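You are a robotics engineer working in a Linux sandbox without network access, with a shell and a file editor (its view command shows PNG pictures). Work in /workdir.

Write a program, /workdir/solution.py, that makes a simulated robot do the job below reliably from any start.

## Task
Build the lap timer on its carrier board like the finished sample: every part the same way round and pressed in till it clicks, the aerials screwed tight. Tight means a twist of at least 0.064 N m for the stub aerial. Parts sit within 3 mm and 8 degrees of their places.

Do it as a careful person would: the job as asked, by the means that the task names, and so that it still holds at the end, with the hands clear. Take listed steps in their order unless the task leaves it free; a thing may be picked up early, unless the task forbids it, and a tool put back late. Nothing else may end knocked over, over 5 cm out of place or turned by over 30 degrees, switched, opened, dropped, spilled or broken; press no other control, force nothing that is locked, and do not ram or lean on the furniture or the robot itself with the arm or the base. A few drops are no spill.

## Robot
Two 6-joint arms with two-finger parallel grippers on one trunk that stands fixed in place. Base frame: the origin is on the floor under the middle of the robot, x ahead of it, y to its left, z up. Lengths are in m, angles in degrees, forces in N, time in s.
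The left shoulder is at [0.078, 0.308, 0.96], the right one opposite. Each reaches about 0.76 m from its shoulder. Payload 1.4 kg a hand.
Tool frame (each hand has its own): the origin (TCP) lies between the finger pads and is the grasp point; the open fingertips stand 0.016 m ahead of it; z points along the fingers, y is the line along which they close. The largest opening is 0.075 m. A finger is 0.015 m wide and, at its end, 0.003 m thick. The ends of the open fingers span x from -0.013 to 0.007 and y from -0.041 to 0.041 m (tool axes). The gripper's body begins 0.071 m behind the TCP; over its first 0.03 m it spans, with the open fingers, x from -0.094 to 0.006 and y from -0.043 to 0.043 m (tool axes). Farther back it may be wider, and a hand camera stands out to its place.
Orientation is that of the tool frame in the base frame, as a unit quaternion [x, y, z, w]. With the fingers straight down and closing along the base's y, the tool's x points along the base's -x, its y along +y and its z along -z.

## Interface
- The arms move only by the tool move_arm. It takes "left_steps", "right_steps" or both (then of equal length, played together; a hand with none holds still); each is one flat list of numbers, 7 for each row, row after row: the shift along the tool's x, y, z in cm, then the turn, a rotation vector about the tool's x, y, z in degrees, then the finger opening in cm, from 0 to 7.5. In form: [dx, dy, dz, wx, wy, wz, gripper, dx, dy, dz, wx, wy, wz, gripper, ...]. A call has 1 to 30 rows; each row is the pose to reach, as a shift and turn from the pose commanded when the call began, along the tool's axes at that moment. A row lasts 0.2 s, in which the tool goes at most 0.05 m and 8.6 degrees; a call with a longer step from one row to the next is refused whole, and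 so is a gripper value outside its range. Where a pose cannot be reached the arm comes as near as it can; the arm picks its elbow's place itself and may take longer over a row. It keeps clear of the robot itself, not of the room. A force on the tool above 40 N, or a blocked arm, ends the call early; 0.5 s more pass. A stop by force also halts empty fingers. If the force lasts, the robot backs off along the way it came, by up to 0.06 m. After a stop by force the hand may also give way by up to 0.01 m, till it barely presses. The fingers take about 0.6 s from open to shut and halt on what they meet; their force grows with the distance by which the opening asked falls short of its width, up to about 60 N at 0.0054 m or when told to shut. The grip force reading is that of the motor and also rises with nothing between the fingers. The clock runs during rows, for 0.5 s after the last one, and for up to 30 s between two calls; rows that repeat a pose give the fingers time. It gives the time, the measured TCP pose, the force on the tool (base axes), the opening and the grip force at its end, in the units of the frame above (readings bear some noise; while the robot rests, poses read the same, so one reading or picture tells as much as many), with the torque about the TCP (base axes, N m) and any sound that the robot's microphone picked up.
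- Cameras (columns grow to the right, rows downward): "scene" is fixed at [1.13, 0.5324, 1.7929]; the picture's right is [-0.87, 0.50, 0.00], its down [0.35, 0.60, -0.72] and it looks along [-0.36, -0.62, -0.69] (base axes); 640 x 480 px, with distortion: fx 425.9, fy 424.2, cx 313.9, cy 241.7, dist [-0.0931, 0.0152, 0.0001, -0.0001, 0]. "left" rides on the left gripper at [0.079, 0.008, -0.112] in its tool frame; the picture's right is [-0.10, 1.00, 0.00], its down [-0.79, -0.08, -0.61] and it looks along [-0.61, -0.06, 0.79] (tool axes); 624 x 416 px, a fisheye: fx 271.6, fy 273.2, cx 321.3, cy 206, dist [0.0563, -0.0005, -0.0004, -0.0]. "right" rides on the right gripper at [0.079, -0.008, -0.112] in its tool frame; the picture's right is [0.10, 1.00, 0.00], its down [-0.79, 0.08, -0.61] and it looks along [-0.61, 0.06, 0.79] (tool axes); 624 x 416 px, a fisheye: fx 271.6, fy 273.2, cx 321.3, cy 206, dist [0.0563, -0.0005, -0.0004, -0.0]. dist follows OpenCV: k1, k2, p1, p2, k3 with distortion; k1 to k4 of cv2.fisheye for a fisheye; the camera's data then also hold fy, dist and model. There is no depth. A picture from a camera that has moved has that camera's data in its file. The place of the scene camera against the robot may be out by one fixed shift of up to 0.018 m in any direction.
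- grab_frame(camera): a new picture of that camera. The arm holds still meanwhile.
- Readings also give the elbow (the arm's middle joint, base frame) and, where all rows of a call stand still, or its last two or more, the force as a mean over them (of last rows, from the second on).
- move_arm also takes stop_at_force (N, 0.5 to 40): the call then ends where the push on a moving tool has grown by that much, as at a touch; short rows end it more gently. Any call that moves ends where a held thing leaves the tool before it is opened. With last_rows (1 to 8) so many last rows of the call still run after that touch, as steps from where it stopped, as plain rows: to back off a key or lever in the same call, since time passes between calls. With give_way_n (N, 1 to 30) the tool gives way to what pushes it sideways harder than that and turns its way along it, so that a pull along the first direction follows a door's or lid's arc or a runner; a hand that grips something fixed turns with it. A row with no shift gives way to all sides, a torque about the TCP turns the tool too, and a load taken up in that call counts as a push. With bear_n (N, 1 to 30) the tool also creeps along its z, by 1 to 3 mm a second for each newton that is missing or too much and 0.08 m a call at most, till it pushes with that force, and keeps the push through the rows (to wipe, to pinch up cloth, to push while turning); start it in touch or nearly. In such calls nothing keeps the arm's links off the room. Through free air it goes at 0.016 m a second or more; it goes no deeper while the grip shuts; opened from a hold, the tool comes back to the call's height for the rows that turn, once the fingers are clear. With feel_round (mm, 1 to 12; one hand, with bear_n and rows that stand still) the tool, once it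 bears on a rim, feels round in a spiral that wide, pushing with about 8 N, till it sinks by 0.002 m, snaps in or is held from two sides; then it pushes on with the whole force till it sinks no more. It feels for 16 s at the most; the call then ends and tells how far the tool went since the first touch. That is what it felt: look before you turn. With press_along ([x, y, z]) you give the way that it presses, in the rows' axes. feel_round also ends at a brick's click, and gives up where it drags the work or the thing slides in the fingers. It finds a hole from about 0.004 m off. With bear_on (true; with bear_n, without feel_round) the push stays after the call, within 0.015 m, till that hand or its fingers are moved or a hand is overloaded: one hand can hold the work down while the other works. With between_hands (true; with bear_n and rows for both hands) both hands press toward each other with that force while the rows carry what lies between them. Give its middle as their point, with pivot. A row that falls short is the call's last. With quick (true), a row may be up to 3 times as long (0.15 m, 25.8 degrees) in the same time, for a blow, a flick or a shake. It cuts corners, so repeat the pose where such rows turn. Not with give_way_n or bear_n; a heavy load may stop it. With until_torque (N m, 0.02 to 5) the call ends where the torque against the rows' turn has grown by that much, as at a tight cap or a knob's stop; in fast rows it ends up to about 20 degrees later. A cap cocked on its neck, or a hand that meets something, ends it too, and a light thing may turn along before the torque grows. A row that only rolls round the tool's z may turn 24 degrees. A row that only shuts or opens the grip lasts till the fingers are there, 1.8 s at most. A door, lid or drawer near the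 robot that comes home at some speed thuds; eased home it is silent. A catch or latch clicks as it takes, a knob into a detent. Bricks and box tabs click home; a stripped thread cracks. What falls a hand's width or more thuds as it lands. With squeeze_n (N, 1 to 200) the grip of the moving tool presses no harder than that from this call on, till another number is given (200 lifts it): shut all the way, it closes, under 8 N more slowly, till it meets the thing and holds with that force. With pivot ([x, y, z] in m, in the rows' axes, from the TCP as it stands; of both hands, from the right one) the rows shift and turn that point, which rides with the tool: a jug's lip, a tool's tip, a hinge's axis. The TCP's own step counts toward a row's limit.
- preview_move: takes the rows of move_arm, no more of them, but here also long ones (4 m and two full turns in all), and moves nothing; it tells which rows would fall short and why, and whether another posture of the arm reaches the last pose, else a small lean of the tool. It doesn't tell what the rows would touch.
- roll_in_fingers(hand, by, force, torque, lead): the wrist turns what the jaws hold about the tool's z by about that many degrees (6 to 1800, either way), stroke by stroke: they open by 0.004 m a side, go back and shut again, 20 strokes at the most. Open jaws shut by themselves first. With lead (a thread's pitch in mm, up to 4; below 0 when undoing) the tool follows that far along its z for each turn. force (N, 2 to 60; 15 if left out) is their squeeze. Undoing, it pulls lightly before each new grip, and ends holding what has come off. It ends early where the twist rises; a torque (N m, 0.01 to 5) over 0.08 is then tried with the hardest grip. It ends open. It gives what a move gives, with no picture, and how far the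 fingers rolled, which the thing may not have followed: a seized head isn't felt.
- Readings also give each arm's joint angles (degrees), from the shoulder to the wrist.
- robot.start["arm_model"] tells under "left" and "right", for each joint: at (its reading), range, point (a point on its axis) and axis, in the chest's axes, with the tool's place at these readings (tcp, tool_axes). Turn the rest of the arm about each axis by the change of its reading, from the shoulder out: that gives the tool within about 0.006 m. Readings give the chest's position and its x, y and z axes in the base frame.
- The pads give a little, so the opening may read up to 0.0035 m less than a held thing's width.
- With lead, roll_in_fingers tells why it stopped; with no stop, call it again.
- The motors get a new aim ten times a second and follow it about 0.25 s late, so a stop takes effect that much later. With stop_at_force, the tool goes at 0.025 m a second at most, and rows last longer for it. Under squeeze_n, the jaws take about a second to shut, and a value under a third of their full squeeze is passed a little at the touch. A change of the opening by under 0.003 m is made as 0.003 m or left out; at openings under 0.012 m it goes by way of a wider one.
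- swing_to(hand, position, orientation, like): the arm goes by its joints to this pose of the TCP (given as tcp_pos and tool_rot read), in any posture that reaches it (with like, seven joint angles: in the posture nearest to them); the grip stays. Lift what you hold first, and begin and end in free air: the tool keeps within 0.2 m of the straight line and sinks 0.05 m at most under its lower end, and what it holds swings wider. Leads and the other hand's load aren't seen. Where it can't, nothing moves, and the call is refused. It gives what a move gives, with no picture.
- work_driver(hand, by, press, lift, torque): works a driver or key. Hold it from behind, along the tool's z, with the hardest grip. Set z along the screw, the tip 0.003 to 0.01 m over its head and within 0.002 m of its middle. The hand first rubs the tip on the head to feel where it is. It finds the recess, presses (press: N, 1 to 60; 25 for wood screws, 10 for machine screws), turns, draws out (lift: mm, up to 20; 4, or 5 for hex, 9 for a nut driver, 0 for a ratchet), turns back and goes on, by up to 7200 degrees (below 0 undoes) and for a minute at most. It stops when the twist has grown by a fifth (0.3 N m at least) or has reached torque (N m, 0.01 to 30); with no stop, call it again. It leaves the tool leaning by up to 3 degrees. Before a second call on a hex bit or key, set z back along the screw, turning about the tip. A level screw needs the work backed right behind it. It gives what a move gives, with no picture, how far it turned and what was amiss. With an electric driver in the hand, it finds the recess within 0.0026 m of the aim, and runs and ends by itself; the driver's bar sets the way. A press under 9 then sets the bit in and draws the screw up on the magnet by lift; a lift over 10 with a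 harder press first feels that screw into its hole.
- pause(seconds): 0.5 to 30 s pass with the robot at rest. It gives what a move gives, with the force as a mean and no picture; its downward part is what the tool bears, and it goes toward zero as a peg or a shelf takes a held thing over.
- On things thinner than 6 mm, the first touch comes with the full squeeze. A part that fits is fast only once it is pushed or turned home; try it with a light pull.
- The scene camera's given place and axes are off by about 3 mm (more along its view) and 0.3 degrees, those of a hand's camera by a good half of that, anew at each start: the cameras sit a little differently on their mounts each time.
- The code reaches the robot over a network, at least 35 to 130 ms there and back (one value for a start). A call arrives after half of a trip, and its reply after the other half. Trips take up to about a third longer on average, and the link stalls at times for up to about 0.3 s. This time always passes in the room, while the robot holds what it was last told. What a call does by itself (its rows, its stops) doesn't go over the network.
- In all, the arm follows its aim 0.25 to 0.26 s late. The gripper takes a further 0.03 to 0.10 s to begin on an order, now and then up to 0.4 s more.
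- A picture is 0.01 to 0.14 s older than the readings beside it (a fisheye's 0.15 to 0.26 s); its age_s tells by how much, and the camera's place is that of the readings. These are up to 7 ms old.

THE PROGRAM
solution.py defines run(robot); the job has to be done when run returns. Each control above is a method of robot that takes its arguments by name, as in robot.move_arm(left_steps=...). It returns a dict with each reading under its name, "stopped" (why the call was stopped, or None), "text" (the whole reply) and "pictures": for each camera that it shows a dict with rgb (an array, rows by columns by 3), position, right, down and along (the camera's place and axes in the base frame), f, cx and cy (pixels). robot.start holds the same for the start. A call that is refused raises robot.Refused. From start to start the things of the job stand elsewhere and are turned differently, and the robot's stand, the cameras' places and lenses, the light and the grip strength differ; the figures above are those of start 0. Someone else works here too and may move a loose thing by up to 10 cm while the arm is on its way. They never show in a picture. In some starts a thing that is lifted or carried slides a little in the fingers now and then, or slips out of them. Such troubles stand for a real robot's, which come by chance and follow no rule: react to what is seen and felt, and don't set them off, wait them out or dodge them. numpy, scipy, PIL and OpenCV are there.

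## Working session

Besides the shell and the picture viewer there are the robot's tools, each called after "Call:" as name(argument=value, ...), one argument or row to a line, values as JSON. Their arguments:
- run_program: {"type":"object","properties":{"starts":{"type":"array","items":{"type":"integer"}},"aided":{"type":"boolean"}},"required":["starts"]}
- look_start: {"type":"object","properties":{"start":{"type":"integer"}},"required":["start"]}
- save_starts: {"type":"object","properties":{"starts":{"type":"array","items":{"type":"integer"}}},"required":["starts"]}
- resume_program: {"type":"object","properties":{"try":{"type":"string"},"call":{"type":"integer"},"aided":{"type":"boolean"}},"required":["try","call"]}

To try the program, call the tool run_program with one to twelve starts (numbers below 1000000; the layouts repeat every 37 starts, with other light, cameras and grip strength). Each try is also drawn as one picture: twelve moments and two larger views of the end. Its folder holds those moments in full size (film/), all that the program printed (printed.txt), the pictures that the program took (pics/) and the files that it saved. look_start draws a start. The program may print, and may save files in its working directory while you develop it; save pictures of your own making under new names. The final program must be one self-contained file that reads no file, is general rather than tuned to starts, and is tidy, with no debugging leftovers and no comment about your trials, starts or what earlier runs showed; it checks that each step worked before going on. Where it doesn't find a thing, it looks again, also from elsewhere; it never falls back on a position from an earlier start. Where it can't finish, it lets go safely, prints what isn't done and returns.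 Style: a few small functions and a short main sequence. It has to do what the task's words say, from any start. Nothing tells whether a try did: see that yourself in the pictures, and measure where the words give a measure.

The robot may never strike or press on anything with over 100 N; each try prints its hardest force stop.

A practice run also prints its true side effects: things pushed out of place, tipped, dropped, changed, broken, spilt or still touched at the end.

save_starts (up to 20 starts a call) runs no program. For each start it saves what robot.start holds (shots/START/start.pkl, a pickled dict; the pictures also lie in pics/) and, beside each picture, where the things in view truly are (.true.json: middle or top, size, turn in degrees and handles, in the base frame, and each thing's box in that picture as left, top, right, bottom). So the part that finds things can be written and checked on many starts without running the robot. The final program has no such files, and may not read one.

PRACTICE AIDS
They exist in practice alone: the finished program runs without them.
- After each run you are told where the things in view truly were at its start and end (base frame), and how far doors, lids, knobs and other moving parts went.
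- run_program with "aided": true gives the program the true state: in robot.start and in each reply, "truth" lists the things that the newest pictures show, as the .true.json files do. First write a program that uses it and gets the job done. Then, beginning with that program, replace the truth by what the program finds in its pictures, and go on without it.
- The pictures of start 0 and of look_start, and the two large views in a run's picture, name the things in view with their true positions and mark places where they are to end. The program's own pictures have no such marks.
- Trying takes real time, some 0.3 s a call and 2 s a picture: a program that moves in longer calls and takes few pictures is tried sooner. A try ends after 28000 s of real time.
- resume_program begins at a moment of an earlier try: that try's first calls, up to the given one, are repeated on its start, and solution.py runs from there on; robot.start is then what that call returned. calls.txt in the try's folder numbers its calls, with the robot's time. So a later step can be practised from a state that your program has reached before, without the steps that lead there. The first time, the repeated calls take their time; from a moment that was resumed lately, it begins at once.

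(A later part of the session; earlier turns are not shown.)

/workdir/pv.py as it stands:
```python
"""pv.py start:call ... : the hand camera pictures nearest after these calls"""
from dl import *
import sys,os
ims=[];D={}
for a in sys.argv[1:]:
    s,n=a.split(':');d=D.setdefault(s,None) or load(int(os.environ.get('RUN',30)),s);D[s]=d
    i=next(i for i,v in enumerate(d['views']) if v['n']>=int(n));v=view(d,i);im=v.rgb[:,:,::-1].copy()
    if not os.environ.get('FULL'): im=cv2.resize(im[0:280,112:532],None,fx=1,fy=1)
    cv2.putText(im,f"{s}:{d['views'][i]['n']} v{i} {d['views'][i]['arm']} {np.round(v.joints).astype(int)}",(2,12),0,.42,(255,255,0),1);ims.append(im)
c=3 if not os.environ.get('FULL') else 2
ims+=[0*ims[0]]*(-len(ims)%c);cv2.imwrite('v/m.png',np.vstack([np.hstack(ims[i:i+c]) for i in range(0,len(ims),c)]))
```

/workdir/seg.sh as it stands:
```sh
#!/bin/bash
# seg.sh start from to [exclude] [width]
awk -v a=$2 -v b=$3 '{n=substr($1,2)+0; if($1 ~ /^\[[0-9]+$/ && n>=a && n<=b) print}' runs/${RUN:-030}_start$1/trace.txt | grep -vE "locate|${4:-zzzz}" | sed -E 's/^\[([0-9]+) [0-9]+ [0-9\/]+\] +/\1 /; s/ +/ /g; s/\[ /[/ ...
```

View /workdir/v/m.png

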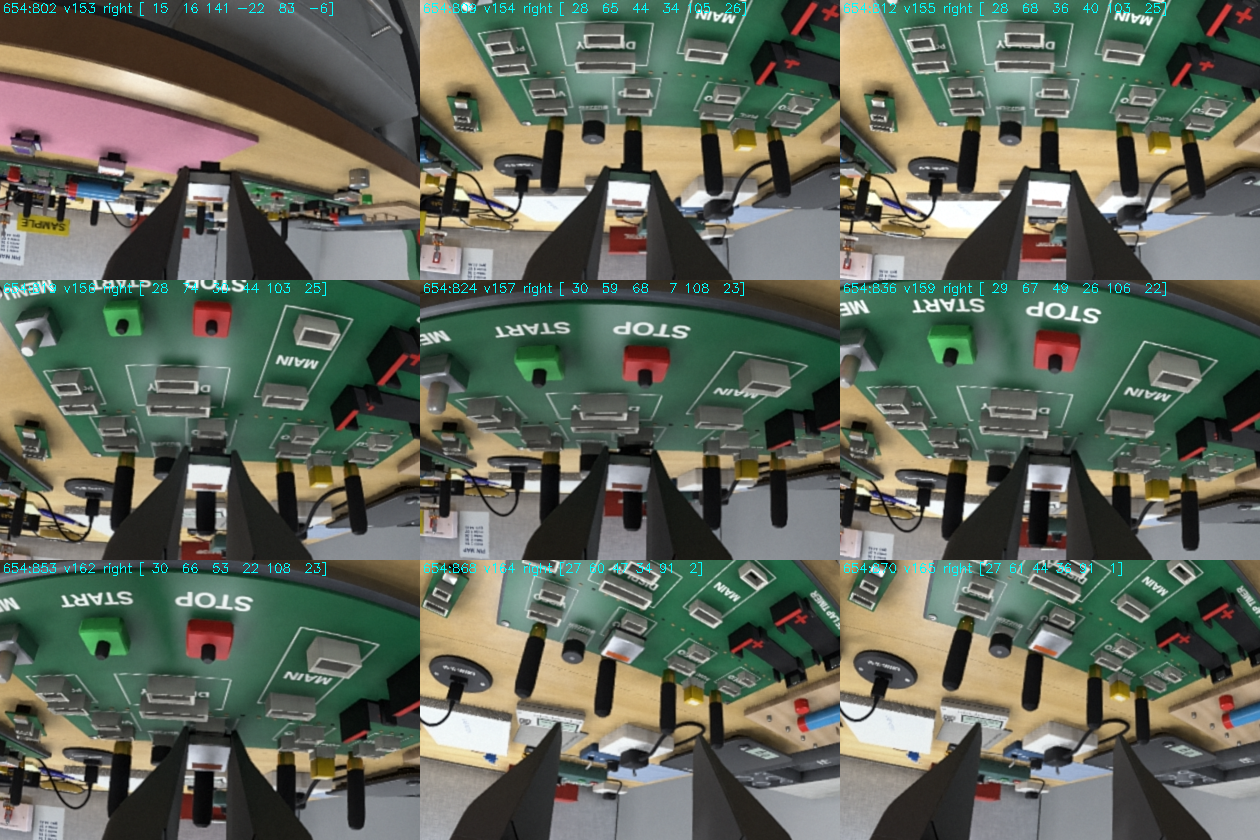

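```bash
cd /workdir && export RUN=033; grep -h "PUSH 30" runs/03[03]_start*/trace.txt | awk '{print $6}' | sort | uniq -c; grep -E "PUSH 30 True" runs/03[03]_start*/trace.txt | cut -c1-120; ./seg.sh 651 1215 1300 "lower" ; sed -n 596,612p runs/033_start651/calls.txt | cut -c1-100
```

```text
     40 False
     19 True
runs/030_start562/trace.txt:[99 238 644/88]    PUSH 30 True [ 3.6  0.4  2.7 -0.2 -1.   0.3]
runs/030_start562/trace.txt:[1296 2978 6835/975]    PUSH 30 True [ 1.1 -1.5  2.9 -0.2 -0.3 -0. ]
runs/030_start566/trace.txt:[95 226 586/72]    PUSH 30 True [ 0.5  1.2  2.3  0.1 -0.2  0.1]
runs/030_start567/trace.txt:[124 314 786/110]    PUSH 30 True [11.4 -4.7 -0.7 -1.4 -2.7 -0.1]
runs/030_start571/trace.txt:[161 638 1605/447]    PUSH 30 True [ 5.7  0.7  3.2 -0.7 -1.3  0.3]
runs/030_start572/trace.txt:[1111 2656 6325/884]    PUSH 30 True [ 2.6 -0.9  1.2 -0.1 -0.8 -0.2]
runs/030_start574/trace.txt:[138 307 832/93]    PUSH 30 True [ 0.3  0.7  3.3  0.  -0.   0.1]
runs/030_start574/trace.txt:[1060 2249 5215/369]    PUSH 30 True [-1.   2.2 -1.   0.4  0.5  0.1]
runs/030_start581/trace.txt:[124 285 679/71]    PUSH 30 True [ 7.5 -2.7  4.2 -1.1 -2.  -0. ]
runs/030_start581/trace.txt:[990 2132 4769/383]    PUSH 30 True [-0.   1.4 -0.1  0.3  0.2  0.1]
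runs/030_start588/trace.txt:[117 268 705/87]    PUSH 30 True [-1.9 -0.7  1.9 -0.4  0.5 -0. ]
runs/033_start631/trace.txt:[119 291 883/104]    PUSH 30 True [ 0.5 -0.9  2.3 -0.2 -0.3 -0.1]
runs/033_start645/trace.txt:[254 901 2367/518]    PUSH 30 True [ 7.2  1.2  3.9 -0.6 -1.9 -0. ]
runs/033_start649/trace.txt:[123 337 1110/142]    PUSH 30 True [10.5  2.9  4.8  1.1 -2.4 -0.3]
runs/033_start651/trace.txt:[123 319 1062/164]    PUSH 30 True [ 5.9 -0.2  7.8  0.8 -1.5  0.3]
runs/033_start651/trace.txt:[1418 3224 7977/1057]    PUSH 30 True [-1.3 -0.5 -2.2 -0.   0.6 -0. ]
runs/033_start653/trace.txt:[115 469 1657/420]    PUSH 30 True [ 9.   4.2  2.7  1.1 -2.3  0.1]
runs/033_start662/trace.txt:[119 305 996/124]    PUSH 30 True [-0.8 -1.2  1.3 -0.1  0.2 -0.1]
runs/033_start662/trace.txt:[958 2066 5993/408]    PUSH 30 True [-1.2 -0.1 -0.7 -0.3  0.2  0.3]
1215 FREE True 10.5
1217 taken w13.8 slip [1. 0.1 -2. 0. 0.2 0. ]
1217 goal SEAT ('p0 y77 l0', 'slack 14')
1220 AT [-4.9 7.3 5.6 10.2 -4. -0.4] raw [-4.9 7.5 5.3 9.9 -3.9 -0.4] slip [1. 0.2 -2.1 -0. -0.2 0. ] m0.84 
1223 ON [-3.4 1.6 -0.1 9. -3.8 0. ] raw [-3.2 1.9 -0.6 8.7 -3.7 0. ] slip [1.1 0.1 -2.2 -0. -0.4 -0. ] m0.78 want z4.1
1227 HOOKED [0.8 1.8] [0.3 0.7] [-1.8 3.1 -0.8 1.1 0.2 -0.2] lean 10 elbow 54
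1228 PUSH 21 False [2.9 -0.5 6.3 -0.3 -0.6 0. ]
1229 PUSH 28 False [0.6 2.1 -3. 0.4 0.4 0.1]
1230 AT [0.8 0.9 -4.3 0.3 -0.1 0. ] raw [0.7 0.8 -4.2 0.1 -0.1 -0. ] slip [0.8 0. -2.2 -0. -0.7 -0. ] m0.80 
1230 SITS False [1.2 -4.3 0.4]
1232 FREE True 13.4
1235 AT [1.8 -2.6 8. -9.8 3.2 -0.3] raw [1.7 -2.8 8.4 -10.1 3.2 -0.2] slip [0.8 0.1 -2.2 -0.1 -0.9 0. ] m0.84 
1238 ON [0.6 -0. -2.8 -9. 4.3 -0.2] raw [0.5 -0.2 -2.5 -9.3 4.4 -0.1] slip [0.8 0.3 -2.1 -0.1 -1.3 0. ] m0.80 want z4.0
1242 HOOKED [-0.8 -1.8] [-0.4 -0.9] [-2.8 0.2 -1.3 0.3 0.4 -0.2] lean 10 elbow 51
1243 PUSH 21 False [-0.5 0.2 0.7 -0.3 0.1 0. ]
1244 PUSH 28 False [-0.6 -1.1 0.9 -0.2 0. 0. ]
1245 AT [-0.7 -1.4 0.2 0.2 0.5 0. ] raw [-0.7 -1.4 0.1 -0.3 0.7 0.1] slip [1.2 0.5 -2. -0.1 -1.8 0.1] m0.84 
1245 SITS True [1.5 0.2 0.6]
1248 FASTEN left p15 y-85 l0 [-0. -2.5 16.2] 0 slack 14
1253 PUSH 30 False [-3.3 1.1 -3.9 0.4 0.5 -0.2]
1258 SITS True [0.4 1.4 4.2]
1258 REVIEW True
1258 FASTEN left p-5 y80 l0 [-0.2 -0.8 16.5] 0 slack 12
1263 PUSH 30 False [-1.9 1.8 -4.1 0.2 0.5 -0.1]
1268 SITS True [0.3 1.4 3.9]
1268 REVIEW True
1268 FASTEN right p35 y95 l0 [0. 6.9 16.8] 0 slack 13
1274 PUSH 30 False [-3.2 -2. -5.4 -0.6 0.6 -0. ]
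1279 SITS True [0.4 1.1 4.4]
1279 REVIEW True
1279 FASTEN right p25 y50 l0 [3.6 3.6 17.9] 0 slack 18
1284 PUSH 30 False [-3.4 -2.8 -4.9 -0.6 0.9 -0.2]
1289 SITS True [0.3 1.1 4.2]
1289 REVIEW True
1289 FASTEN left p15 y-10 l0 [2.4 -0.6 16.2] 0 slack 18
1295 PUSH 30 False [-2.1 1.3 -5.4 0.3 0.3 -0.1]
1300 SITS True [0.2 1.5 4.3]
1300 REVIEW True
1300 FASTEN left p15 y-55 l0 [1.6 -2.7 18.6] 0 slack 18
596 1257.5 s move_arm
597 1258.3 s move_arm
598 1259.5 s move_arm
599 1260.7 s move_arm
600 1261.9 s move_arm
601 1262.8 s move_arm
602 1263.6 s swing_to
603 1264.4 s swing_to
604 1265.3 s move_arm
605 1266.7 s move_arm
606 1267.5 s swing_to
607 1268.3 s swing_to
608 1269.4 s move_arm
609 1273.4 s move_arm
610 1273.4 s grab_frame
611 1277.3 s move_arm
612 1277.3 s grab_frame
```

```bash
cd /workdir && export RUN=33 OMP_NUM_THREADS=1; python pv.py 651:595 651:610 651:612 651:1213 651:1226 651:1240 651:1262 651:1290 651:1380
```

```text
(no output)
```

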